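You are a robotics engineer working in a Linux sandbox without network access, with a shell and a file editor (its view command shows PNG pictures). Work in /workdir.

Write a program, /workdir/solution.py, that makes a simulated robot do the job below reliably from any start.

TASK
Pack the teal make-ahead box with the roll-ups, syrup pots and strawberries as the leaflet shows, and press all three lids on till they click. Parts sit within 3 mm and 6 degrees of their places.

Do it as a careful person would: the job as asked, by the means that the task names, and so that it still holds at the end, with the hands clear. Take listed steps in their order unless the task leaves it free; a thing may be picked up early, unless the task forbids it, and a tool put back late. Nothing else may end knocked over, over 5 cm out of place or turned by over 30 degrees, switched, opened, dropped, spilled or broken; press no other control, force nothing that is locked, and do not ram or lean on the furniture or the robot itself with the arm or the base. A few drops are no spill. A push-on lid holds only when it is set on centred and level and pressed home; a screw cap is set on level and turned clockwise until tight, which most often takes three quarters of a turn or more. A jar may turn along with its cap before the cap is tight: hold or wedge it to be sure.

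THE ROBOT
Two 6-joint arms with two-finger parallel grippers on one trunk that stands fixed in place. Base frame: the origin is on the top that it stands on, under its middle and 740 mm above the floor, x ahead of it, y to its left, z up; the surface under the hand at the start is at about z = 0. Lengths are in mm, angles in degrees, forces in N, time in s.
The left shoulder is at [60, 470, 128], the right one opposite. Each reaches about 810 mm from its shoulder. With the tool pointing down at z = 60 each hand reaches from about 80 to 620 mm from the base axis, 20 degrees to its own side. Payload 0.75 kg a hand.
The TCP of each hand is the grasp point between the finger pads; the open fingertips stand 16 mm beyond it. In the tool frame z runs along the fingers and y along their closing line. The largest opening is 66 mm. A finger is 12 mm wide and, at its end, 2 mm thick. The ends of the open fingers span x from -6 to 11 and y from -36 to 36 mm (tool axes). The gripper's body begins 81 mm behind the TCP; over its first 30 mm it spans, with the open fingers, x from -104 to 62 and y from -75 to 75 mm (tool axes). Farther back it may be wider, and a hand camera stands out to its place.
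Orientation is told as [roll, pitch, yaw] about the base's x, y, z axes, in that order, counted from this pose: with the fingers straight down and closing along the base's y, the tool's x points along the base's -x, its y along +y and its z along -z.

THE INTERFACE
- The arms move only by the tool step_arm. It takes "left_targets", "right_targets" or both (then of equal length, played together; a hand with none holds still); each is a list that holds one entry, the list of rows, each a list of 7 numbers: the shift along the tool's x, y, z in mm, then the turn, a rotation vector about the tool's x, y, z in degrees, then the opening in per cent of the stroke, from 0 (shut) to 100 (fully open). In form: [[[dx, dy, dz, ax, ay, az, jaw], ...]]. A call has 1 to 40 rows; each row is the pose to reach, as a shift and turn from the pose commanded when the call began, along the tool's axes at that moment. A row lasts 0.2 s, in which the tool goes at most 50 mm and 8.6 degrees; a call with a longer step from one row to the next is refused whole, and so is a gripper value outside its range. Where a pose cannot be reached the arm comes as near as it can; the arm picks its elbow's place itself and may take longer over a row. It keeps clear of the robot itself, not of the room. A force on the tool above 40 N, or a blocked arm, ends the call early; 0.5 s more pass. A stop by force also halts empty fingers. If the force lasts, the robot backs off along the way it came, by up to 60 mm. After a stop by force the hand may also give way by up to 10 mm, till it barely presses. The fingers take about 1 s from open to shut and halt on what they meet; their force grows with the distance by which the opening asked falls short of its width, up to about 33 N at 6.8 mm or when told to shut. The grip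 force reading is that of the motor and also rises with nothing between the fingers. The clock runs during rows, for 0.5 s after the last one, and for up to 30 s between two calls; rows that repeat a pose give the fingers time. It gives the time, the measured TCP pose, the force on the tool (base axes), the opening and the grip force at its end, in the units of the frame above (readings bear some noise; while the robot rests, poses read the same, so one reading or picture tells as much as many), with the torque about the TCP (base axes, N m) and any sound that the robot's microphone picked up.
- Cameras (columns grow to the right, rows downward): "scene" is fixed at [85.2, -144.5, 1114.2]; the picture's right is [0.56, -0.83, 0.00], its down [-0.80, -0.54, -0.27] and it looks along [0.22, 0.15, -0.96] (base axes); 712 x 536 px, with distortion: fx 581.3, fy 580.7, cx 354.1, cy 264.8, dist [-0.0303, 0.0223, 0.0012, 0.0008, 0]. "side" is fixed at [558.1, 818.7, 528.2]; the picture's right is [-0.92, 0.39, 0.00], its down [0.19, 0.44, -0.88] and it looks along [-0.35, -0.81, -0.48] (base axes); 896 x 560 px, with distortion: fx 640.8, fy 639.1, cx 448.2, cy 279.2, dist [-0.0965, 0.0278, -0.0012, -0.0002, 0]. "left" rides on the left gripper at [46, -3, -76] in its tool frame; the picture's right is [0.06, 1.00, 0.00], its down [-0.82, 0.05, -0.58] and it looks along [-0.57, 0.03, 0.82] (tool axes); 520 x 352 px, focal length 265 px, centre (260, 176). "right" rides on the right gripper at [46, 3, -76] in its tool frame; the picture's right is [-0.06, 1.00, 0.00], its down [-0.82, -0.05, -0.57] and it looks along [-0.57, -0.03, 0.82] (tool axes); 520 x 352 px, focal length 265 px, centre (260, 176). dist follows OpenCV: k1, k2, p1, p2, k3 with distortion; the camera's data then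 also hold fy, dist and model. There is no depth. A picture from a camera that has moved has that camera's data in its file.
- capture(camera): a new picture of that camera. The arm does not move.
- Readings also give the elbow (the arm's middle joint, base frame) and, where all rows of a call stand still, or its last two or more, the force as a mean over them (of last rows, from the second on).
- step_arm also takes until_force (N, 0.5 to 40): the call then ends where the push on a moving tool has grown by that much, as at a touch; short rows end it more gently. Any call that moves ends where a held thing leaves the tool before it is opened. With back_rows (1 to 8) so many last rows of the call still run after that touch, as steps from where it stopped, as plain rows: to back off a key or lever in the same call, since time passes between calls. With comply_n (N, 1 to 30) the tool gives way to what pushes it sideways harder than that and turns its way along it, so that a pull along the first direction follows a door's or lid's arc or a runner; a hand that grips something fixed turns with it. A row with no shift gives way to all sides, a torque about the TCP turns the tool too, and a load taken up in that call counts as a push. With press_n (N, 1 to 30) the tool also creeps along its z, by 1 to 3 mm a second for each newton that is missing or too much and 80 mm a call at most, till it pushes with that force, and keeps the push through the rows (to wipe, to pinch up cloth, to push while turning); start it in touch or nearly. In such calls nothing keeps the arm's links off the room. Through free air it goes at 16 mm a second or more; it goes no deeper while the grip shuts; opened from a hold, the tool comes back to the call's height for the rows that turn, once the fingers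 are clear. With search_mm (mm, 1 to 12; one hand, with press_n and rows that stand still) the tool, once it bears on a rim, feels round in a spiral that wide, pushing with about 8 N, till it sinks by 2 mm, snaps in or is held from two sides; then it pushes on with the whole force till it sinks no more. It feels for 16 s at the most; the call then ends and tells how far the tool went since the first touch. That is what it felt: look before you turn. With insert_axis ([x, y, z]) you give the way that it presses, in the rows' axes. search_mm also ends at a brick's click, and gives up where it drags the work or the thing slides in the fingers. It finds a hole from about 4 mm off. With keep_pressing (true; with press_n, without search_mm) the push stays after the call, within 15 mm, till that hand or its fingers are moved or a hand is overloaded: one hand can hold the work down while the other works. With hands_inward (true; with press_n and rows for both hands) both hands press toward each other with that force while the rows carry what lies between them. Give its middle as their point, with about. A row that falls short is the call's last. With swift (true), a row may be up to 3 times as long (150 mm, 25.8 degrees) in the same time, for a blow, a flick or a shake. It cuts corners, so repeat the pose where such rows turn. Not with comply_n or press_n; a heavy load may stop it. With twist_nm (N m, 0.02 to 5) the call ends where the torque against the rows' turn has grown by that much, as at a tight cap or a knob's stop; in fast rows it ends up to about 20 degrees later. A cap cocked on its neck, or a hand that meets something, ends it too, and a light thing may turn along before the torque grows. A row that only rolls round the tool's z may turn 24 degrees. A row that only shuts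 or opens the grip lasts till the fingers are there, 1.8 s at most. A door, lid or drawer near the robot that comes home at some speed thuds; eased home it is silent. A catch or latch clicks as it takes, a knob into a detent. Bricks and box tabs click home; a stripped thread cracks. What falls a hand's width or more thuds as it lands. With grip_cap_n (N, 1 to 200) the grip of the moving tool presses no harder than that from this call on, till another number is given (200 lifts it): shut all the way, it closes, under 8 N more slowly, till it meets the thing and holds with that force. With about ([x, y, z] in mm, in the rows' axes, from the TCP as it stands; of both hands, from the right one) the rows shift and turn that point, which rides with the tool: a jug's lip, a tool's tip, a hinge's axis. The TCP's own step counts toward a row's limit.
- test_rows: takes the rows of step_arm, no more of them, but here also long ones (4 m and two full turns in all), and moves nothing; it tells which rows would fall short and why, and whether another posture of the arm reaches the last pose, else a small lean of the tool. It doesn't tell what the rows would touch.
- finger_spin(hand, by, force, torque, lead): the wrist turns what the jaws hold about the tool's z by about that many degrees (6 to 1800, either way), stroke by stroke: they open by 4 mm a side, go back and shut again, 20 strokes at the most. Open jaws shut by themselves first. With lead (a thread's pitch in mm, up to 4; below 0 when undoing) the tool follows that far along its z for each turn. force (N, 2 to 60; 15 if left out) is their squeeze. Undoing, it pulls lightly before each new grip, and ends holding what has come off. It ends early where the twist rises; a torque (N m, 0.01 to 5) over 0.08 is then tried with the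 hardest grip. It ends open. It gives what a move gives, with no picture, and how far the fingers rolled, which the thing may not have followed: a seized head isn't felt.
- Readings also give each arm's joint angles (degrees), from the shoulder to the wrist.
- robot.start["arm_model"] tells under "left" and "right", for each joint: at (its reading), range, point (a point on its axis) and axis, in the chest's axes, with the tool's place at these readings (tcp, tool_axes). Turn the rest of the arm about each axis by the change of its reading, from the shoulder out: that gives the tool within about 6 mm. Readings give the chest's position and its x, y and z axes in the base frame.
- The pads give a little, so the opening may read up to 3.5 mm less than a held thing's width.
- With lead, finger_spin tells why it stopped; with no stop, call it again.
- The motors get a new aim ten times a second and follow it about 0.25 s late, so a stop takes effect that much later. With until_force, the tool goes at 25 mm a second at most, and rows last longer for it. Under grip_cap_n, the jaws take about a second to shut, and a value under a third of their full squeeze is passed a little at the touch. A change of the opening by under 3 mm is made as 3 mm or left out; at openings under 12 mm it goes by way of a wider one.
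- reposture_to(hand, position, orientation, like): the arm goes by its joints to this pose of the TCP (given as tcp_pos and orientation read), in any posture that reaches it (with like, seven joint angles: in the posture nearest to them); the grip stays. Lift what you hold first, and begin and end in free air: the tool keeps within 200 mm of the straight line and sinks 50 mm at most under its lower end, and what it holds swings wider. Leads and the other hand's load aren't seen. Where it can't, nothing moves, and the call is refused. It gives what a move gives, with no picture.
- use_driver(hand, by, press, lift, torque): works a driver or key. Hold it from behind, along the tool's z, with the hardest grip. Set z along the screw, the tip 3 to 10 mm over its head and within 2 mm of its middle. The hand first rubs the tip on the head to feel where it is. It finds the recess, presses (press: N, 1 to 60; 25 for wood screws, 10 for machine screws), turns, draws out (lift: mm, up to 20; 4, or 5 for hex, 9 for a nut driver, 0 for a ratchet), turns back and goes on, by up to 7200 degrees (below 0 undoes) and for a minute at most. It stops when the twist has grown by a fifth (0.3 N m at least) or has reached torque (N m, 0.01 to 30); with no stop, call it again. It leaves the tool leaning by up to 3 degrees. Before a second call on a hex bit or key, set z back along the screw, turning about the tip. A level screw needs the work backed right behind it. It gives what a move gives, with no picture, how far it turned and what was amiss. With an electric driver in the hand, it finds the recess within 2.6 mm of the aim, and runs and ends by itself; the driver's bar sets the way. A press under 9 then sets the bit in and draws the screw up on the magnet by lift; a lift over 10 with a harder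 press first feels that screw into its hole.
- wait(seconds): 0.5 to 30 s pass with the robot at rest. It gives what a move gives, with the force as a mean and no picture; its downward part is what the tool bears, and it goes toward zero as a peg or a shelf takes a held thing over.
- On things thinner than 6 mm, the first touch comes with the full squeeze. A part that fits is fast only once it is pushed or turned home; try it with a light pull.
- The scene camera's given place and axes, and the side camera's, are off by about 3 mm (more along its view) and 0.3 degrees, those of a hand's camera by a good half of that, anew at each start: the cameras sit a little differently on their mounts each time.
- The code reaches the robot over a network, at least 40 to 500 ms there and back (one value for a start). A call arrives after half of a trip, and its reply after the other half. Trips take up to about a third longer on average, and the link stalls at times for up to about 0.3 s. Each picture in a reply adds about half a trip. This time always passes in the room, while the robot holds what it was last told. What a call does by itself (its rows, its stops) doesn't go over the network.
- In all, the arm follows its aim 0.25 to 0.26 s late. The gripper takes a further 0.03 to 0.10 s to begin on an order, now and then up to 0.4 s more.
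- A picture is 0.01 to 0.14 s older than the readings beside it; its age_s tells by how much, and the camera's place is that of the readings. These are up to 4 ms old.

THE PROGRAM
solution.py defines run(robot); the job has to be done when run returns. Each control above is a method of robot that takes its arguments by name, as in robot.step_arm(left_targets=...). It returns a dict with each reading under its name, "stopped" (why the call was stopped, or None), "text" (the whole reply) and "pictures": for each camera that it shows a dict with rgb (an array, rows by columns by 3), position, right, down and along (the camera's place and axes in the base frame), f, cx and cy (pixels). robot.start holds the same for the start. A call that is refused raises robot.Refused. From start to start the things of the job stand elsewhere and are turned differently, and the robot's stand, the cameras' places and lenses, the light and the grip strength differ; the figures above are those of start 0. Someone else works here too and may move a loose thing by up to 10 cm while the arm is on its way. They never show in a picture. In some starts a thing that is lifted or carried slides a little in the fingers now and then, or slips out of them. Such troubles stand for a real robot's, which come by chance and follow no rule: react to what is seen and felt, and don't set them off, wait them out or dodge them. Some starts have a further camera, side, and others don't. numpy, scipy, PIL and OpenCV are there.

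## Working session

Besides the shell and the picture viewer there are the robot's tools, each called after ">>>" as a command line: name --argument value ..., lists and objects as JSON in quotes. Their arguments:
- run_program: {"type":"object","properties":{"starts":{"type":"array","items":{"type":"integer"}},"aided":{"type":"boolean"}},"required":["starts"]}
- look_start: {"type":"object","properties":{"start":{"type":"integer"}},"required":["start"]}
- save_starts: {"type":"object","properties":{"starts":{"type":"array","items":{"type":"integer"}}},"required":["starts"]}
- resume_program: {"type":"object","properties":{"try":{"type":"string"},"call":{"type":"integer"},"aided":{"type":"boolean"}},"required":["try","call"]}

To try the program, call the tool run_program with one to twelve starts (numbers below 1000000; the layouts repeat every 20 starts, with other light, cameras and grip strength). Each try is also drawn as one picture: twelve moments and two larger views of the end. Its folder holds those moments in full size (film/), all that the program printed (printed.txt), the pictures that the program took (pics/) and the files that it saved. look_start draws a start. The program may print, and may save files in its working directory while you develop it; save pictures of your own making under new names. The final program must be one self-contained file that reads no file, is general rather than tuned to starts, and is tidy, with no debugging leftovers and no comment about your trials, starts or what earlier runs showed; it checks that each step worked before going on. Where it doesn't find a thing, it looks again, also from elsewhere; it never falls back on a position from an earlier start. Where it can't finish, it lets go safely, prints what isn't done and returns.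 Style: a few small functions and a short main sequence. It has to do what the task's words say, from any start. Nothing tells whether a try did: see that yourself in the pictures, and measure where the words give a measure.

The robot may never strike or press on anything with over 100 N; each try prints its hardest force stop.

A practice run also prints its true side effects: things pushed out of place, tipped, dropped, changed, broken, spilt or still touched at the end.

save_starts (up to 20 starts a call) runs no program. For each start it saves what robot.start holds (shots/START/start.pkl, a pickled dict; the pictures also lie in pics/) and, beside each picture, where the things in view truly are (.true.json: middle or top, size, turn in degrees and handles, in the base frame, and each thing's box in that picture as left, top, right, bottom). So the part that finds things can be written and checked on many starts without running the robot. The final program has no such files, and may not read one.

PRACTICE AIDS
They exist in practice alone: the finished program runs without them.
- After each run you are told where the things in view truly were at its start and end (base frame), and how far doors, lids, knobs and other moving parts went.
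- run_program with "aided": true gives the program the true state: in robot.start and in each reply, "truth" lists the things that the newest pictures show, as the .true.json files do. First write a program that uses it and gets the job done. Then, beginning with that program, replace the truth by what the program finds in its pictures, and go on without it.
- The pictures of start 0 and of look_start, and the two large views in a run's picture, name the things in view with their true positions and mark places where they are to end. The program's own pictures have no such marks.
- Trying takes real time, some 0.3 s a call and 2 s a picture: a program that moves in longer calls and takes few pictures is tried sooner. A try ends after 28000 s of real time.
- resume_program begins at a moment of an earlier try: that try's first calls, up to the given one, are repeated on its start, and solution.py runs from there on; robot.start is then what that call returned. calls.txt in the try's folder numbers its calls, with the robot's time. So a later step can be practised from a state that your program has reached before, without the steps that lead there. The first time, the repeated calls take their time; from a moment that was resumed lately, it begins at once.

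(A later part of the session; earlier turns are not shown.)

```bash
cd /workdir && cat dev/src/d_belief.py dev/src/f_room.py
```

```text
# ---------------------------------------------------------------- what is where

class Belief:
    """A Kalman filter over the poses of cameras and things and the errors of the arms."""

    def __init__(self):
        self.links, self.doubt = [], np.zeros((0, 0))

    def add(self, link, doubt):
        self.links.append(link)
        self.doubt = block_diag(self.doubt, doubt)
        return slice(len(self.doubt) - len(doubt), len(self.doubt))

    def between(self, camera, thing):
        """The thing's pose in the camera, its slopes in the filter's state, and its covariance."""
        place = thing.place()
        J = thing.slopes(place) - camera.slopes(place)
        T = inv(camera.place()) @ place
        shake = adjoint(inv(T)) @ variances(0.2, 0.2, 0.3, 0.05, 0.05, 0.05) @ adjoint(inv(T)).T
        misfit = variances(*[norm(T[:3, 3]) / 1200] * 3, 0.1, 0.1, 0.1)
        misfit[:3, :3] += np.outer(inv(T)[:3, 3], inv(T)[:3, 3]) * thing.vague ** 2
        return T, J, J @ self.doubt @ J.T + shake + misfit

    def update(self, camera, thing, fit):
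        so_far = np.zeros(len(self.doubt))
        for _ in range(3):
            T, J, spread = self.between(camera, thing)
            gain = self.doubt @ J.T @ inv(np.eye(6) + fit.information @ spread)
            total = gain @ (fit.information @ (twist(inv(T) @ fit.pose) + J @ so_far) + fit.pull)
            for link in self.links:
                link.correct((total - so_far)[link.span])
            so_far = total
        self.doubt -= gain @ fit.information @ J @ self.doubt
        self.doubt = (self.doubt + self.doubt.T) / 2


class Link:
    """A frame with an uncertain pose, fixed in the room or riding on a parent link."""

    def __init__(self, belief, T, doubt, parent=None, vague=0):
        self.belief, self.pose, self.parent, self.vague = belief, T, parent, vague
        self.span = belief.add(self, doubt)

    def place(self):
        return self.parent.place() @ self.pose if self.parent else self.pose

    def ancestors(self):
        return [self.parent, *self.parent.ancestors()] if self.parent else []

    def own_slopes(self):
        return np.eye(6)

    def slopes(self, frame):
        """How a frame that rides on this link moves with the filter's state."""
        J = self.parent.slopes(frame) if self.parent else np.zeros((6, len(self.belief.doubt)))
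        J[:, self.span] = adjoint(inv(frame) @ self.place()) @ self.own_slopes()
        return J

    def correct(self, step):
        self.pose = nudged(self.pose, step)

    def loosen(self, doubt):
        self.belief.doubt[self.span, self.span] += doubt

    def restart(self, T, doubt, parent=None):
        self.pose, self.parent = T, parent
        self.belief.doubt[self.span] = self.belief.doubt[:, self.span] = 0
        self.loosen(doubt)


# ---------------------------------------------------------------- looking

Shot = namedtuple("Shot", "camera view hands")
Sighting = namedtuple("Sighting", "score sure place doubt perched")


def best_of(sightings):
    return max(sightings, key=lambda sighting: sighting.score)


class Thing(Link):
    def __init__(self, belief, kind):
        super().__init__(belief, level(300, 0, -100), np.zeros((6, 6)), vague=kind.vague)
        self.kind, self.known = kind, False
        self.slacks = []          # covariances of what may befall it unseen, the likeliest first
        self.rough = False        # only the scene camera has told its place
        self.perched = False      # it was found lying on other things, at a height that is still unsure
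        self.origin = None        # where it was taken from
        self.hunches = []         # poses at which to try it when it is lost
        self.tried = []           # the tool poses in which a hand has come for it in vain
        self.seeds = None         # where a berry's seeds lie, in the frame of its axis
        self.keel = np.eye(4)     # how a berry has rolled over, which its outline hardly shows
        self.tumbles = 0

    def rest(self, place, doubt, parent=None):
        """Takes it to stand free at about this place in the room."""
        self.restart(inv(parent.place()) @ place if parent else place, doubt, parent)
        self.slacks, self.keel = [self.kind.doubt(5, 0, 0)], np.eye(4)
        if self.kind is not BOX and not parent:
            self.slacks.append(self.kind.doubt(5, 4, 5))

    def lose(self):
        self.rest(self.place(), np.zeros((6, 6)))
        self.known = False

    def span_z(self):
        """The heights of its lowest and its highest point."""
        heights = carried(self.place(), np.vstack(self.kind.body.corners))[:, 2]
        return heights.min(), heights.max()

    def covers(self, place):
        """Whether a place lies within its bounds, seen from above."""
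        return (abs((inv(self.place()) @ place)[:2, 3]) < self.kind.body.bounds[-1, :2]).all()

    def overlaps(self, place, other):
        """Whether at this place it would take up the same room as a thing that cannot bear it."""
        bearers = [TRAY] + [BOX, RACK] * (self.origin is not None) + [POT] * (self.kind is CAP)
        if self in other.ancestors() or other.kind in bearers and other.kind is not self.kind:
            return False
        T = inv(other.place()) @ place
        return other.kind.encloses(self.kind, T) or self.kind.encloses(other.kind, inv(T))

    def hold(self, arm, grip):
        """Takes it to be centred between the fingers, which have closed at about this grip."""
        kind, pinch = self.kind, adjoint(grip @ pose(PAD) @ level(z=-self.kind.past))
        off = twist(inv(arm.place()) @ self.place() @ grip) * (1, 0, 1, 0, 1, 0)
        along, up, slide = (0.3, 1.5, 0) if kind.soft else (0.7, 0.7, 4.5)
        doubt = variances(along, 0.2, up, 0.4, 1, 0.3 if kind.squeeze > 10 else 1)
        self.restart(nudged(np.eye(4), off) @ inv(grip) @ self.keel, pinch @ doubt @ pinch.T, arm)
        self.tried = []
        self.slacks = [pinch @ variances(slide, 0.3, 5.5, *np.multiply(kind.swing, k)) @ pinch.T for k in (1, 3)]

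    def nestle(self):
        """Takes what lies on the rack to lie within its cradle, whatever its shaded side suggests."""
        miss = min(self.pose[1, 3] - np.array(CRADLES), key=abs)
        if isinstance(self.parent, Thing) and self.parent.kind is RACK and abs(miss) < 5:
            excess = miss - np.clip(miss, -0.7, 0.7)
            self.pose = level(y=-excess) @ self.pose
            self.loosen(variances(0, excess, 0, 0, 0, 0))

    def held(self):
        return isinstance(self.parent, Arm)

    def rolled(self):
        """Whether it has rolled over and there is still hope of righting it."""
        return self.keel[2, 2] < 1 and len(self.tried) < 6

    def bears(self):
        return any(link.parent is self for link in self.belief.links)

    def shape(self):
        """Its shape, flattened if it is soft and between the fingers."""
        if not (self.kind.soft and self.held()):
            return self.kind.shape
        flat, turn = np.clip(self.parent.opening / self.kind.width, 0.7, 1), self.pose[:3, :3]
        return Shape([solid @ turn.T * (1, flat, flat ** -0.5) @ turn for solid in self.kind.solids])


class Room:
    """The robot, its cameras and the things round it."""

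    def __init__(self, robot):
        self.robot, self.belief = robot, Belief()
        self.arms = {side: Arm(robot, side, self.belief) for side in SHOULDERS}
        self.cameras = {side: Link(self.belief, arm.mount, variances(2, 2, 2.5, 0.25, 0.25, 0.25), arm)
                        for side, arm in self.arms.items()}
        self.cameras["scene"] = Link(self.belief, View(robot.start["pictures"]["scene"]).told_pose,
                                     variances(0, 0, 10, 0, 0, 0))
        self.things = [Thing(self.belief, kind) for kind in KINDS for _ in range(kind.count)]
        self.box = next(thing for thing in self.things if thing.kind is BOX)
        self.shots = {}           # the newest of each camera

    def other(self, arm):
        return next(other for other in self.arms.values() if other is not arm)

    def load(self, arm):
        return next((thing for thing in self.things if thing.parent is arm), None)

    def free_arms(self):
        return [arm for arm in self.arms.values() if not self.load(arm)]

    def clicked(self):
        return any(arm.clicked for arm in self.arms.values())

    def known(self, but=None):
        return [thing for thing in self.things if thing.known and thing is not but]

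    def capture(self, name):
        view = View(self.robot.capture(camera=name)["pictures"][name])
        if name in self.arms:
            self.arms[name].take_reading(view.told_pose @ inv(self.arms[name].mount))
        hands = [(arm, Shape(both_fingers(FINGER, arm.opening) + HAND, 100)) for arm in self.arms.values()]
        self.shots[name] = Shot(self.cameras[name], view, hands)
        return self.shots[name]

    def calibrate_mount(self, side):
        """The open fingers show how a hand's camera sits on its mount; two pictures blur each other's background."""
        arm = self.arms[side]
        arm.set_jaw(STROKE)
        reading, shot = arm.read_pose, self.capture(side)
        arm.mount = inv(reading) @ shot.view.told_pose
        arm.take_reading(reading)
        shot.view.image = (shot.view.image + View(self.robot.start["pictures"][side]).image) / 2
        fingers = Link(self.belief, np.eye(4), np.zeros((6, 6)), arm)
        T, _, doubt = self.belief.between(shot.camera, fingers)
        fit = match(shot.view, Shape(both_fingers(FINGER_OUTLINE, arm.opening)), [black], T, doubt)
        if fit and fit.share > 0.6:
            self.belief.update(shot.camera, fingers, fit)

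    def calibrate_arm(self, arm):
        """Measures the box with a hand's camera; tells whether that agrees with what was believed of the arm."""
        shot, doubt = self.capture(arm.side), self.belief.doubt.copy()
        narrow = self.fit(shot, self.box)
        arm.loosen(ARM_DOUBT)
        self.box.loosen(BOX.doubt(4, 0, 0))
        wide = self.fit(shot, self.box)
        agrees = not (narrow and wide) or wide.score < narrow.score + 0.13 and narrow.surprise < 20
        if agrees:
            self.belief.doubt = doubt
        seen = self.measure(shot, self.box)
        if seen is False:
            self.box.lose()
        return agrees and seen

    def fit(self, shot, thing, slack=0):
        back = inv(shot.camera.place())
        covers = [(other.kind.body, back @ other.place(), 0.7) for other in self.known(but=thing)]
        covers += [(shape, back @ arm.place(), 1.0) for arm, shape in shot.hands]
        T, _, doubt = self.belief.between(shot.camera, thing)
        return match(shot.view, thing.shape(), thing.kind.tints, T, doubt + slack, covers)

    def measure(self, shot, thing, slacks=()):
        """True if a thing is seen, False if it is plainly missing, else None.

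        It is taken to have moved within the first slack if that fits clearly better,
        and within a later one only if nothing else fits.
        """
        best, taken = self.fit(shot, thing), 0
        if best is None:
            return None
        seen = max(best.share, best.score) > 0.5 and best.surprise < 20
        for slack in slacks:
            fit = self.fit(shot, thing, slack)
            gain = fit and min(50, best.length / 3.3) * (fit.score - best.score) - (fit.surprise - best.surprise) / 2
            if fit and fit.share > 0.62 and fit.score > 0.5 and gain > 6:
                best, taken, seen = fit, slack, True
            if seen:
                break
        if not seen:
            return False if best.share < 0.35 and best.score < 0.5 else None
        thing.loosen(taken + thing.rough * thing.kind.doubt(30, 0, 0))
        thing.rough = False
        self.belief.update(shot.camera, thing, best)
        thing.nestle()
        return True

    def align(self, shot, tray):
        """Corrects the place of a tray, whose rim is too unclear to correct the camera by."""
        fit = self.fit(shot, tray)
        if fit and fit.share > 0.8 and fit.length > 300 and fit.surprise < 7:
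            tray.rest(upright(shot.camera.place() @ fit.pose, 0), TRAY.doubt(5, 0.4, 0.2))

    def look(self, name, *focus):
        """Measures what a camera sees and seeks the lost things in focus; tells what was seen."""
        shot, seen = self.capture(name), {}
        in_turn = sorted(self.known(), key=lambda t: (t is not self.box, t in focus[-1:], t not in focus))
        for thing in in_turn if name in self.arms else ():
            if thing.kind is TRAY:
                self.align(shot, thing)
            else:
                seen[thing] = self.measure(shot, thing, thing.slacks if thing in focus else ())
        for thing in focus:
            if not thing.known:
                seen[thing] = self.seek(shot, thing)
        return seen

    def note_seeds(self, name, berry):
        """Learns from a camera's newest picture where the seeds of a berry lie."""
        camera, view, _ = self.shots[name]
        T = inv(camera.place()) @ berry.place() @ berry.keel
        berry.seeds = carried(inv(T @ BERRY_AXIS), seeds_on(view, BERRY.shape, T))

    def check_seeds(self, name, berry):
        """Tells by the seeds whether a berry has rolled over since the same camera saw it from the same side."""
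        if berry.tumbles < 3 and self.look(name, berry)[berry] and len(berry.seeds) > 20:
            camera, view, _ = self.shots[name]
            T = inv(camera.place()) @ berry.place()
            scores = [seed_score(view, berry.seeds, T @ rest @ BERRY_AXIS) for rest in BERRY_RESTS]
            if max(scores) > max(1.05, scores[0] + 0.2):
                berry.keel, berry.tumbles = BERRY_RESTS[np.argmax(scores)], berry.tumbles + 1

    def clearance(self, shape, T, but):
        """How near a shape at T comes to the things in the room."""
        gaps = [15]
        for thing in self.known(but):
            body, there = thing.kind.body, inv(thing.place()) @ T
            if but not in thing.ancestors():
                gaps += [body.gap(carried(there, shape.points)), shape.gap(carried(inv(there), body.points))]
        return min(gaps)

    def standing(self, kind, x, y, yaw):
        """The pose of a thing that stands here on the table, a tray or the box."""
        floor = TRAY_FLOOR * any(other.kind is TRAY and other.covers(level(x, y)) for other in self.known())
        if self.box.known and self.box.covers(level(x, y)):
            floor = 49 if kind is LID else 4
        return level(x, y, floor * (1.7 if kind is ROLL else 1) - kind.bottom, yaw)

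    def rivals(self, thing, place):
        return [other for other in self.known() if thing.overlaps(place, other)]

    def vacant(self, thing, place, score=1):
        """Whether a thing may be here; what was taken for the short divider may prove a part of the long one."""
        return all(thing.kind is LONG and other.kind is SHORT and other.origin is None and score > 0.62
                   for other in self.rivals(thing, place))

    def guesses(self, thing, eye, place):
        """The poses, with their covariances, in which a thing would look from the point eye as it does at this place.

        What has been carried may have fallen on top of what the box holds.
        """
        kind = thing.kind
        options = [(place, kind.doubt(5, 2.5 if kind is ROLL else 0.4, 0.2))]
        taken = any(other.kind is kind and other.covers(place) for other in self.known())
        if thing.origin is not None and self.box.known and self.box.bears() and not taken:
            ray = eye - carried(place, kind.shape.bounds.mean(0))
            heaps = [pose(ray * height / ray[2]) @ place for height in (16, 32, 48)]
            options += [(heap, kind.doubt(5, 5, 8)) for heap in heaps if self.box.covers(heap)]
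        return [(guess @ level(yaw=twin), doubt) for (guess, doubt), twin in product(options, kind.twins)
                if self.vacant(thing, guess @ level(yaw=twin))]

    def sight(self, shot, thing, guess, doubt):
        """How well a lost thing fits near a guess."""
        thing.rest(guess, doubt)
        fit = self.fit(shot, thing)
        if fit is None:
            return Sighting(0, False, guess, doubt, False)
        place = shot.camera.place() @ fit.pose
        perched = doubt[3, 3] > 1
        place = place if perched else upright(place, guess[2, 3])
        flaw = thing.kind.plate and 0.25 * dullness(shot.view, thing.kind.shape, fit.pose)
        share, score = fit.share - flaw, fit.score - flaw
        vacant = self.vacant(thing, place, score)
        return Sighting(score * vacant - 0.08 * perched, vacant and max(share, score) > 0.55, place, doubt, perched)

    def sightings(self, shot, thing):
        """The best fit of a lost thing at each hunch and at each likely place, the best of them first."""
        kind, camera, last = thing.kind, shot.camera.place(), thing.place()
        places = thing.hunches + [self.standing(kind, *place) for place in likely_places(shot.view, camera, kind)]
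        groups = filter(None, (self.guesses(thing, camera[:3, 3], place) for place in places))
        found = []
        for rank, group in enumerate(islice(groups, len(thing.hunches) + max(5, 18 // len(kind.twins)))):
            if thing is self.box and thing.origin is not None:
                group = [guess for guess in group if abs(wrap(heading(guess[0]) - heading(last))) <= 90]
            best = best_of(self.sight(shot, thing, *guess) for guess in group)
            slid = [best.place @ level(x) for x in (-39, -26, -13, 13, 26, 39) if kind.plate and best.score > 0.2]
            best = best_of([best, *(self.sight(shot, thing, place, best.doubt) for place in slid)])
            found.append(best._replace(score=best.score - 0.05 * min(rank, 3)))
        thing.rest(last, np.zeros((6, 6)))
        return sorted(found, key=lambda sighting: -sighting.score)

    def seek(self, shot, thing):
        """Takes a lost thing to be where it fits best, if it fits well enough."""
        best = next((sighting for sighting in self.sightings(shot, thing) if sighting.sure), None)
        if best is None:
            return False
        for other in self.rivals(thing, best.place):
            other.lose()
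        thing.rest(best.place, best.doubt, self.box if self.box.known and self.box.covers(best.place) else None)
        thing.known, thing.rough, thing.perched, thing.hunches = True, thing is not self.box, best.perched, []
        if shot.camera.parent:
            self.measure(shot, thing)
        return True
```

```bash
cd /workdir && cat dev/src/b_vision.py dev/src/e_arm.py
```

```text
# ---------------------------------------------------------------- pictures

GRAZE = 0.3
WOOD = np.array([190, 152, 110])
WOOD_RANGE = ((18, 46), (0.25, 0.58), (60, 252))
SHINE_RANGE = ((-99, 999), (-1, 0.28), (150, 999))
GLARE_RANGE = ((-99, 999), (-1, 2), (220, 999))


def in_range(image, bounds):
    """From 0 to 1: whether colours lie within soft bounds of hue, saturation and value."""
    hsv = cv2.cvtColor(image.astype(np.float32), cv2.COLOR_RGB2HSV)
    hsv[..., 0] = (hsv[..., 0] + 60) % 360 - 60
    low, high = np.array(bounds, float).T
    return np.clip(np.minimum(hsv - low, high - hsv) / (4, 0.12, 50) + 0.5, 0, 1).prod(-1)


def latitude(light):
    """The grey levels that a contrast makes at this brightness, of which the cameras leave few in highlights."""
    return np.minimum(light + 40, 2 * (280 - light))


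class View:
    """A picture without distortion."""

    def __init__(self, picture):
        rgb = picture["rgb"]
        self.focal = picture["f"]
        self.centre = np.array([picture["cx"], picture["cy"]]) - 0.5
        if picture.get("dist") is not None:
            u, v = self.centre
            given = np.array([[self.focal, 0, u], [0, picture["fy"], v], [0, 0, 1]])
            ideal = np.array([[self.focal, 0, u], [0, self.focal, v], [0, 0, 1]])
            rgb = cv2.undistort(rgb, given, np.array(picture["dist"], float), None, ideal)
        self.image = cv2.GaussianBlur(rgb.astype(np.float32), (0, 0), 0.6)
        self.size = np.array(rgb.shape[1::-1])
        turn = Rotation.from_matrix(np.c_[picture["right"], picture["down"], picture["along"]])
        self.told_pose = pose(picture["position"], turn.as_rotvec(degrees=True))

    def pixels(self, points):
        return points[..., :2] / points[..., 2:] * self.focal + self.centre

    def rays(self, pixels):
        return np.c_[(pixels - self.centre) / self.focal, np.ones(len(pixels))]

    def holds(self, pixels):
        return ((pixels > 3) & (pixels < self.size - 4)).all(-1)

    def colours(self, pixels):
        return cv2.remap(self.image, pixels.astype(np.float32), None, cv2.INTER_LINEAR,
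                         borderMode=cv2.BORDER_REPLICATE)

    @cached_property
    def balance(self):
        """The gains that undo light and colour cast, with the table top as a white card."""
        wood = in_range(self.image, WOOD_RANGE) > 0.5
        return WOOD / np.median(self.image[wood], axis=0) if wood.mean() > 0.03 else 1


class Outline:
    """The edges of a shape that a view shows, given the shape's pose T in the camera."""

    def __init__(self, view, shape, T, covers=()):
        points, turn = carried(T, shape.points), T[:3, :3]
        rays = points @ turn / norm(points, axis=1, keepdims=True)
        a, b = -(shape.face_a * rays).sum(1), -(shape.face_b * rays).sum(1)
        drawn = np.where(shape.sharp, (a > 0) | (b > 0), a * b < 0)
        # A broad face at a grazing angle mirrors what lies beyond it, so its far edge does not show.
        mirror = (np.maximum(a, b) < GRAZE) & np.where(a > b, shape.broad_a, shape.broad_b)
        i = np.flatnonzero(drawn & ~mirror & (points[:, 2] > 20))
        i = i[view.holds(view.pixels(points[i]))]
        for cover, place, grow in [*covers, (shape, T, -0.1)]:
            i = i[cover.depth(place, points[i] / points[i, 2:], grow) > points[i, 2] - 0.3]
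        points, self.index = points[i], i
        self.pixels, self.play = view.pixels(points), 0.3 * view.focal / points[:, 2]
        step = view.pixels(points + 0.1 * shape.along[i] @ turn.T) - self.pixels + 1e-9
        self.tangent = step / norm(step, axis=1, keepdims=True)
        self.normal = self.tangent @ [[0, 1], [-1, 0]]
        inside = [np.isfinite(shape.depth(T, view.rays(self.pixels + s * self.normal))) for s in (0.6, -0.6)]
        self.normal[inside[0]] *= -1
        self.outer = inside[0] != inside[1]
        self.weight = np.minimum(10 * norm(step, axis=1) * shape.length[i], 6) * np.where(self.outer, 1, 0.3)
        pull = np.c_[self.normal, -(self.normal * points[:, :2]).sum(1) / points[:, 2]]
        pull = pull * view.focal / points[:, 2:] @ turn
        self.slopes = np.c_[pull, np.radians(np.cross(shape.points[i], pull))]

    def evidence(self, view, tints, reach):
        """Where edges cross each sample's normal, and how much each looks like the shape's."""
        steps = np.arange(-2 * reach - 6, 2 * reach + 7) / 2
        line = self.pixels[:, None] + steps[:, None] * self.normal[:, None]
        strips = [view.colours(line + s * self.tangent[:, None]) for s in (-1, 0, 1)]
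        colour = sum(strips) / 3
        scale = latitude(ndimage.uniform_filter1d(colour.mean(2), 9, axis=1))
        change = norm(np.roll(colour, -1, 1) - np.roll(colour, 1, 1), axis=2) / scale
        sideways = norm(strips[2] - strips[0], axis=2) / scale / 2
        before, after = np.roll(change, 1, 1), np.roll(change, -1, 1)
        peak = (change > before) & (change >= after) & (abs(steps) <= reach)
        offset = steps + peak * 0.25 * (before - after) / np.minimum(before - 2 * change + after, -1e-6)
        hues = np.array([tint(colour) for tint in tints])
        drop = np.clip((np.roll(hues, 4, 2) - np.roll(hues, -4, 2)).max(0), -0.2, 0.8)
        likeness = np.where(self.outer[:, None], 0.2 + drop, 0.6)
        return offset, peak * likeness * change ** 2 / (change ** 2 + 4 * sideways ** 2 + 0.04 ** 2)


def best_guess(outline, strength, doubt, reach):
    """The step of pose, among those that the doubt allows, that lays most samples on edges."""
    random = np.random.default_rng(0)
    rows, middle = np.arange(len(strength))[:, None], strength.shape[1] // 2
    mean, spread, firmness = np.zeros(6), doubt, inv(doubt)
    for blur in np.geomspace(max(reach / 5, 1.5), 0.8, 6):
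        field = np.minimum(ndimage.gaussian_filter1d(strength, 2 * blur, axis=1) * 5 * blur, 1)
        guesses = random.multivariate_normal(mean, spread, 600, check_valid="ignore")
        columns = np.clip(np.rint(2 * outline.slopes @ guesses.T).astype(int) + middle, 0, 2 * middle)
        score = 0.1 * outline.weight @ field[rows, columns] - 0.5 * (guesses @ firmness * guesses).sum(1)
        best = guesses[np.argsort(score)[-30:]]
        mean, spread = best[-8:].mean(0), 1.5 * np.cov(best.T)
    return mean


Fit = namedtuple("Fit", "pose information pull share score length surprise")


def match(view, shape, tints, T, doubt, covers=()):
    """Lays a shape on its edges, starting from T with the covariance doubt.

    Gives the pose, the information and the pull that the edges have on it, and how much
    they confirm of the silhouette (share) and of the whole length of edges in view (score);
    None if little is in view.
    """
    expected, firmness = T, inv(doubt)
    for stage in range(4):
        outline = Outline(view, shape, T, covers)
        if outline.weight.sum() < 25:
            return None
        J = outline.slopes
        if stage == 0:
            reach = int(np.clip(3 * np.sqrt(np.percentile((J @ doubt * J).sum(1), 80)), 3, 60))
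            T = nudged(T, best_guess(outline, outline.evidence(view, tints, reach)[1], doubt, reach))
            continue
        offset, strength = outline.evidence(view, tints, 7)
        step, so_far = np.zeros(6), twist(inv(expected) @ T)
        for blur in np.geomspace(2.5 / stage, 0.6, 6):
            miss, width = offset - (J @ step)[:, None], np.hypot(blur, outline.play)
            vote = strength * np.exp(-0.5 * (miss / width[:, None]) ** 2)
            total = vote.sum(1)
            weight = outline.weight * total / (total + 0.15) / (15 * width ** 2)
            information = J.T @ (J * weight[:, None])
            pull = J.T @ (weight * (vote * miss).sum(1) / (total + 1e-9))
            step += np.linalg.solve(information + firmness, pull - firmness @ (so_far + step))
        T = nudged(T, step)
    confirmed = np.minimum(total / np.where(outline.outer, 0.6, 0.45), 1)
    share, score = (np.average(confirmed, weights=outline.weight * k + 1e-6) for k in (outline.outer, 1))
    shift = twist(inv(expected) @ T)
    return Fit(T, information, firmness @ shift, share, score, outline.weight.sum(), shift @ firmness @ shift)


def dullness(view, shape, T):
    """How much of the top edge of a plate at T fails to shine white."""
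    half, _, top = shape.bounds[-1]
    pixels = view.pixels(carried(T, block(np.linspace(6 - half, half - 6, 25), (-1.5, 0, 1.5), [top])))
    shine = in_range(view.colours(pixels.reshape(25, 3, 2)) * view.balance, SHINE_RANGE).max(1)
    return 1 - np.average(shine, weights=view.holds(pixels[1::3]) + 1e-6)


def speckle(view, T):
    """How much each pixel stands out as a seed does on red skin that is as far away as T."""
    red, green, blue = np.moveaxis(view.image, -1, 0)
    pale, mm = (green - 0.7 * blue) / (red + 20), view.focal / T[2, 3]
    spots = pale - cv2.GaussianBlur(pale, (0, 0), 1.2 * mm)
    return spots / (np.sqrt(cv2.GaussianBlur(spots ** 2, (0, 0), 2 * mm)) + 1e-3)


def seeds_on(view, shape, T):
    """Where the seeds in view lie on a shape at T, in the camera's frame."""
    spots = speckle(view, T)
    rays = view.rays(np.argwhere((spots == ndimage.maximum_filter(spots, 3)) & (spots > 0.8))[:, ::-1])
    rays = rays[np.isfinite(shape.depth(T, rays, -2))]
    return rays * shape.depth(T, rays)[:, None]


def seed_score(view, seeds, T):
    """How well known seeds can be laid on those in view, with a berry's axis near the pose T."""
    spots, random, steps = speckle(view, T), np.random.default_rng(0), np.zeros((2000, 6))
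    leeway = np.array([0.7, 0.7, 0.5, 3, 3, 3.5])
    for spread in (1, 0.5, 0.25, 0.12):
        steps += spread * leeway * random.normal(size=steps.shape)
        ways = seeds @ (T[:3, :3] @ Rotation.from_rotvec(steps[:, 3:], degrees=True).as_matrix()).transpose(0, 2, 1)
        points = ways + carried(T, steps[:, None, :3])
        facing = np.clip(-(ways * points).sum(2) / norm(ways, axis=2) / norm(points, axis=2) - 0.35, 0, 0.3)
        hits = cv2.remap(spots, view.pixels(points).astype(np.float32), None, cv2.INTER_LINEAR)
        scores = (hits * facing).sum(1) / (facing.sum(1) + 1) - 0.03 * norm(steps / leeway, axis=1) ** 2
        steps = np.repeat(steps[np.argsort(-scores)[:100]], 20, axis=0)
    return scores.max()


CELL = 2.5
TABLE = np.stack(np.meshgrid(np.arange(-40, 600, CELL), np.arange(-620, 660, CELL), indexing="ij"), -1)
OPEN_TABLE = (TABLE[..., 0] < 540) & (norm(TABLE, axis=2) > 130)


def footprint(solids, yaw):
    """A pattern that is positive under the solids and negative round them."""
    corners = [carried(level(yaw=yaw), solid)[:, 1::-1] / CELL for solid in solids]
    half = int(abs(np.vstack(corners)).max()) + 7

    def filled(groups):
        mask = np.zeros((2 * half + 1, 2 * half + 1), np.uint8)
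        for points in groups:
            cv2.fillConvexPoly(mask, cv2.convexHull(np.rint((points + half) * 8).astype(np.int32)), 1, shift=3)
        return mask

    inside, distance = filled(corners), ndimage.distance_transform_edt(1 - filled([np.vstack(corners)]))
    round_it = (distance > 1) & (distance < 5)
    return (inside / inside.sum() - round_it / round_it.sum()).astype(np.float32)


def roundness(plan, radius):
    """Up to 1: how much of a circle round each cell the edges of a picture follow."""
    slopes = cv2.Sobel(plan, -1, 1, 0) + 1j * cv2.Sobel(plan, -1, 0, 1)
    edges = (slopes ** 2).sum(-1)
    edges /= abs(edges) + (0.5 * plan.mean(-1) + 20) ** 2
    steps = np.arange(-12, 13) * CELL
    ways = steps + 1j * steps[:, None]
    ring = np.exp(-((abs(ways) - radius) / CELL) ** 2 - 2j * np.angle(ways))
    return fftconvolve(edges, ring / abs(ring).sum(), "same").real


def likely_places(view, camera, kind):
    """Where a kind of thing stands out in its colour or by its round rim: (x, y, yaw), the likeliest first."""
    solids = kind.solids[:kind.coloured]
    corners = np.vstack(solids)
    likeness = np.max([in_range(view.image * view.balance, colour) for colour in kind.colours], axis=0)
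    likeness = np.maximum(likeness, 0.3 * in_range(view.image, GLARE_RANGE))    # sunlight washes colours out
    layers, plans = np.dstack([kind.tints[0](view.image), likeness]).astype(np.float32), []
    for z in [kind.top] if kind.rim else np.linspace(corners[:, 2].min(), corners[:, 2].max(), 5)[2:]:
        seen = carried(inv(camera), np.dstack([TABLE, np.full(TABLE.shape[:2], z + 3 - kind.bottom)]))
        pixels = view.pixels(np.maximum(seen, (-np.inf, -np.inf, 1))).astype(np.float32)
        plans.append(cv2.remap(layers, pixels, None, cv2.INTER_LINEAR, borderMode=cv2.BORDER_REPLICATE))
    plan = np.mean(plans, axis=0)
    yaws = [0] if len(kind.turns) > 2 else np.arange(0, 180, np.degrees(5 / abs(corners[:, :2]).max()))
    patterns = [footprint(solids, yaw) for yaw in yaws]
    coloured = plan[..., 1] * (view.holds(pixels) & OPEN_TABLE)
    scores = np.array([cv2.filter2D(coloured, -1, pattern.clip(0)) for pattern in patterns])
    if kind.rim:
        scores = (roundness(view.colours(pixels), kind.rim) - 0.4) * np.clip(2.5 * scores, 0, 1)
    else:
        scores *= [cv2.filter2D(plan.sum(-1), -1, pattern) for pattern in patterns]
    best, room = scores.max(0), max(13, int(np.ptp(corners[:, :2], axis=0).min() / CELL))
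    peaks = np.argwhere((best == ndimage.maximum_filter(best, room)) & (best > 0.04))
    peaks = sorted(map(tuple, peaks), key=lambda cell: -best[cell])
    return [(*TABLE[i, j], yaws[scores[:, i, j].argmax()]) for i, j in peaks]


# ---------------------------------------------------------------- the arms

SHOULDERS = {"left": (60, 470, 128), "right": (60, -470, 128)}
JOINTS = [((0, 0, 0), 2), ((0, 0, 0), 1), ((59.55, 0, 300), 1),
          ((0, 0, 200), 2), ((0, 0, 100), 1), ((0, 0, 104.8), 2)]
MASSES = [(0.8, (0, 0, 0)), (0.8, (20, 0, 210)), (0.32, (0, 0, 105)),
          (0.41, (0, 0, 50)), (0.12, (0, 0, 45)), (0.8, (10, 0, 0))]
SAG = np.array([0, 0.14, 0.13, 0.4, 0.4, 0])    # degrees for each N m
WRIST = 199.8             # from the wrist's middle to the TCP
REACH = 604               # from the shoulder to the wrist's middle
ELBOW = 33                # how far the elbow may swing out beyond the shoulder, where a wall may stand
STROKE = 66
ARM_DOUBT = variances(1.5, 1.5, 1.5, 3, 2, 2.5, 0.05, 0.08, 0.2, 2, 1.5, 1.8)


class Setback(Exception):
    """A step went wrong and may be tried again."""


class Stuck(Exception):
    """The job cannot go on."""


def joint_frames(side, angles):
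    """The frames of the six joints, and last that of the tool."""
    frames = [pose(SHOULDERS[side])]
    for angle, (offset, axis) in zip(angles, JOINTS):
        frames.append(frames[-1] @ pose(offset, np.eye(3)[axis] * angle))
    return frames[1:] + [frames[-1] @ pose((0, 0, 95))]


def wrist_of(side, tool):
    return tool[:3, 3] - WRIST * tool[:3, 2] - SHOULDERS[side]


def elbow_swing(wrist):
    """About how far the elbow swings outward when the wrist is at x + iy from the shoulder."""
    return (300 - abs(wrist)) * abs(wrist.imag) / abs(wrist)


def joint_angles(side, tool):
    wrist = wrist_of(side, tool)
    upper, fore, crank = np.hypot(59.55, 300), 300, np.arctan2(59.55, 300)
    bend = np.arccos(np.clip((wrist @ wrist - upper ** 2 - fore ** 2) / (2 * upper * fore), -1, 1))
    waist = np.arctan2(wrist[1], wrist[0])
    shoulder = (np.arctan2(norm(wrist[:2]), wrist[2]) - crank
                - np.arctan2(fore * np.sin(bend), upper + fore * np.cos(bend)))
    forearm = Rotation.from_euler("ZY", [waist, shoulder + bend + crank]).as_matrix()
    hand = Rotation.from_matrix(forearm.T @ tool[:3, :3]).as_euler("ZYZ")
    return np.degrees([waist, shoulder, bend + crank, *hand])


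def gravity_torques(frames):
    centres = np.array([carried(frame, centre) for frame, (_, centre) in zip(frames, MASSES)])
    weights = np.outer([mass for mass, _ in MASSES], (0, 0, -9.81e-3))
    return np.array([frames[j][:3, axis] @ np.cross(centres[j:] - frames[j][:3, 3], weights[j:]).sum(0)
                     for j, (_, axis) in enumerate(JOINTS)])


class Arm(Link):
    """An arm whose link is its tool's true pose.

    Its errors are six joint offsets, three joints' sag under gravity and its base's shift.
    It commands each joint ahead of its goal by what friction will hold back.
    """

    def __init__(self, robot, side, belief):
        self.robot, self.side = robot, side
        self.errors = np.r_[np.zeros(6), -0.06, -0.08, -0.2, np.zeros(3)]
        super().__init__(belief, None, ARM_DOUBT)
        self.read(robot.start)
        self.mount = inv(self.read_pose) @ View(robot.start["pictures"][side]).told_pose
        self.aim, self.jaw, self.clicked = self.read_pose, STROKE, False
        self.way = np.zeros(6)                      # how each joint turned last, from -1 to 1
        self.friction = np.array([0.1, 0.25, 0.42, 0.16, 0.22, 0.18])
        self.lag_doubt = np.array([variances(1, s) for s in (0.04, 0.25, 0.15, 0.05, 0.06, 0.05)])

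    def read(self, reply):
        turn = Rotation.from_euler("xyz", reply[self.side + "_orientation"], degrees=True)
        self.opening = reply[self.side + "_opening"]
        self.take_reading(pose(reply[self.side + "_tcp_pos"], turn.as_rotvec(degrees=True)) @ DOWN)

    def take_reading(self, tool):
        self.read_pose, self.angles = tool, joint_angles(self.side, tool)
        self.torques = gravity_torques(joint_frames(self.side, self.angles))
        self.correct(0)

    def bias(self, torques):
        return self.errors[:6] + np.r_[0, self.errors[6:9], 0, 0] * torques

    def correct(self, step):
        self.errors = self.errors + step
        self.frames = joint_frames(self.side, self.angles + self.bias(self.torques))
        self.pose = pose(self.errors[9:]) @ self.frames[-1]

    def own_slopes(self):
        back = inv(self.frames[-1])
        turns = np.array([adjoint(back @ frame)[:, 3 + axis]
                          for frame, (_, axis) in zip(self.frames, JOINTS)]).T
        return np.c_[turns, (turns * self.torques)[:, 1:4], adjoint(back)[:, :3]]

    def readings_for(self, tool):
        """The joint readings at which the tool truly has this pose, and the torques there."""
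        angles = joint_angles(self.side, pose(-self.errors[9:]) @ tool)
        torques = gravity_torques(joint_frames(self.side, angles))
        return angles - self.bias(torques), torques

    def strain(self, tool):
        """Grows as a pose comes nearer to the arm's limits, the trunk or a side wall; 1 is too near."""
        angles = self.readings_for(tool)[0]
        frames, shoulder = joint_frames(self.side, angles), SHOULDERS[self.side]
        knuckles = carried(frames[-1], block((-28, 28), (-58, 58), [-50]))
        limits = [(norm(wrist_of(self.side, tool)) - 400) / 200,
                  (170 - norm((knuckles - shoulder)[:, :2], axis=1).min()) / 66,
                  (105 - norm(carried(tool, HAND_SKIN)[:, :2], axis=1).min()) / 50,
                  (abs(frames[2][1, 3]) - abs(shoulder[1])) / ELBOW,
                  (abs(angles[0]) - 60) / 60, (angles[4] - 60) / 62, abs(angles[3]) / 150, abs(angles[5]) / 168]
        return norm(np.maximum(limits, 0), 12)

    def within_reach(self, tool):
        wrist = wrist_of(self.side, tool)
        return pose(wrist * min(0, REACH / norm(wrist) - 1)) @ tool

    def lead(self, torques):
        return self.way * (self.friction + [0, 0.07 * abs(torques[1]), 0, 0, 0, 0]) - SAG * torques

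    def learn_lag(self, travel):
        """After a free move: corrects the friction and what the robot is taken to aim at."""
        aimed = joint_angles(self.side, self.aim)
        for j, miss in enumerate(aimed - self.angles - self.lead(self.torques)):
            doubt, slopes = self.lag_doubt[j], np.array([1, self.way[j]])
            doubt[0, 0] += 0.12 ** 2 + (0.12 * min(travel / 200, 1)) ** 2 + 25 * (abs(miss) > 1.2)
            gain = doubt @ slopes / (slopes @ doubt @ slopes + 0.2 ** 2)
            doubt -= np.outer(gain, slopes @ doubt)
            aimed[j] -= gain[0] * miss
            self.friction[j] += gain[1] * miss
        self.aim = joint_frames(self.side, aimed)[-1]

    def route(self, goals, pace):
        """Tool poses through the goals, with the wrist swinging round the shoulder and rolling the way it can."""
        here, poses = self.pose, []
        for goal in goals:
            spin = wrap(heading(goal) - heading(here))
            a, b = joint_angles(self.side, here), joint_angles(self.side, goal)
            spin += 360 * np.round(((b[0] - b[5]) - (a[0] - a[5]) - spin) / 360)
            lean = twist(inv(level(yaw=spin) @ here) @ goal)[3:]
            shift = goal[:3, 3] - here[:3, 3]
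            first, last = (complex(*wrist_of(self.side, T)[:2]) for T in (here, goal))
            n = int(max(norm(shift) / pace, (abs(spin) + norm(lean)) / 6)) + 1
            for part in np.arange(1, n + 1) / n:
                between = level(yaw=spin * part) @ here @ pose(turn=lean * part)
                between[2, 3] = here[2, 3] + shift[2] * part
                wrist = first ** (1 - part) * last ** part
                while elbow_swing(wrist) > max(ELBOW, elbow_swing(first), elbow_swing(last)) + 1:
                    wrist *= 1.01
                between[:2, 3] += (wrist.real, wrist.imag) - wrist_of(self.side, between)[:2]
                poses.append(between)
            here = goal
        return poses

    def send(self, aims, **options):
        """Commands these poses one after the other, in as many calls as it takes."""
        steps, aims = [], [self.within_reach(aim) for aim in aims]
        for last, aim in zip([self.aim] + aims, aims):
            step = twist(inv(last) @ aim)
            n = int(max(norm(step[:3]) / 48, norm(step[3:]) / 8.3)) + 1
            steps += [nudged(last, step * k / n) for k in range(1, n + 1)]
        for k in range(0, len(steps), 40):
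            rows = [[*twist(inv(self.aim) @ aim).tolist(), 100 * self.jaw / STROKE] for aim in steps[k:k + 40]]
            try:
                reply = self.robot.step_arm(**{self.side + "_targets": [rows]}, **options)
            except self.robot.Refused as reason:
                raise Setback(reason) from reason
            self.read(reply)
            heard = str(reply.get("heard"))
            self.clicked = "pop" not in heard and (self.clicked or "snap" in heard or "click" in heard)
            self.aim = self.read_pose if reply["stopped"] else steps[k:k + 40][-1]
            if reply["stopped"]:
                self.lag_doubt[:, 0, 0] += 1
                raise Setback(reply["stopped"])

    def move(self, *goals, pace=30, touch=False, **options):
        """Takes the tool through these true poses; with touch, it may be held up on the way."""
        start, last, aims = self.pose, self.angles, []
        for tool in self.route(goals, pace):
            angles, torques = self.readings_for(tool)
            self.way, last = np.clip(self.way + (angles - last) / 0.1, -1, 1), angles
            aims.append(joint_frames(self.side, angles + self.lead(torques))[-1])
        self.send(aims + aims[-1:], **options)
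        travel = norm(twist(inv(start) @ self.pose) * (1, 1, 1, 2, 2, 2))
        self.loosen(variances(*[0.02] * 6, 0, 0, 0, 0.1, 0.1, 0.1) * travel / 100)
        if not touch:
            self.learn_lag(travel)

    def miss(self, goal):
        return self.pose[:3, 3] - goal[:3, 3]

    def steer(self, goal):
        """After a move in touch: makes up for a sideways miss in the moves to come."""
        self.aim = pose(0.7 * np.clip(self.miss(goal), -4, 4) * (1, 1, 0)) @ self.aim

    def settle(self, goal):
        """Creeps through free air to within a millimetre of a pose."""
        for _ in range(3):
            if norm(self.miss(goal) * (1, 1, 0.5)) > 1:
                self.move(goal, pace=3)

    def travel(self, goal, height=100, **options):
        """Goes to a pose, crossing the table no lower than this height."""
        z = max(height, min(self.pose[2, 3], goal[2, 3]))
        self.move(*[raised(T, z - T[2, 3]) for T in (self.pose, goal) if T[2, 3] < z - 3], goal, **options)
        if norm(self.miss(goal)) > 6:
            self.move(goal, **options)
        if norm(self.miss(goal)) > 10:
            raise Setback(f"the {self.side} hand falls short")

    def draw_back(self, distance):
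        """Backs out of a contact along the tool's axis, and finds out what the robot then aims at."""
        self.send([self.aim @ pose((0, 0, -distance * part / 6)) for part in (1, 2, 3, 4, 5, 6, 6)])
        self.way[1:3] = -1
        self.learn_lag(300)

    def set_jaw(self, jaw, **options):
        self.jaw = float(np.clip(jaw, 0, STROKE))
        self.send([self.aim] * 2, **options)

    def viewpoint(self, target, yaw, slant, distance):
        """The tool pose whose camera looks at a point along the heading yaw, slant off the plumb line."""
        camera = level(*target, yaw) @ pose(turn=(0, -slant, 0)) @ pose((0, 0, distance))
        return camera @ pose(turn=(0, 23, 0)) @ DOWN @ pose(-self.mount[:3, 3])

    def overview(self, target, swerve=0, slant=30, distance=320):
        """An easy viewpoint on a point, about this far round from the line from the shoulder, and off side walls."""
        x, y, _ = np.subtract(target, SHOULDERS[self.side])
        yaws = np.degrees(np.arctan2(y, x)) + swerve + np.array([0, -30, 30, -70, 70, -110, 110, -145, 145])
        tools = [self.viewpoint(target, yaw, tilt, distance) for tilt in (slant, max(slant, 50)) for yaw in yaws]
        costs = [max(self.strain(tool), 0.8) + (abs(carried(tool, HAND_SKIN)[:, 1]).max() > 575) for tool in tools]
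        return tools[np.argmin(costs + np.repeat((0, 0.25), len(yaws)))]

    def park(self):
        out = np.sign(SHOULDERS[self.side][1])
        self.travel(level(250, 490 * out, 250, -50 * out) @ DOWN)
```

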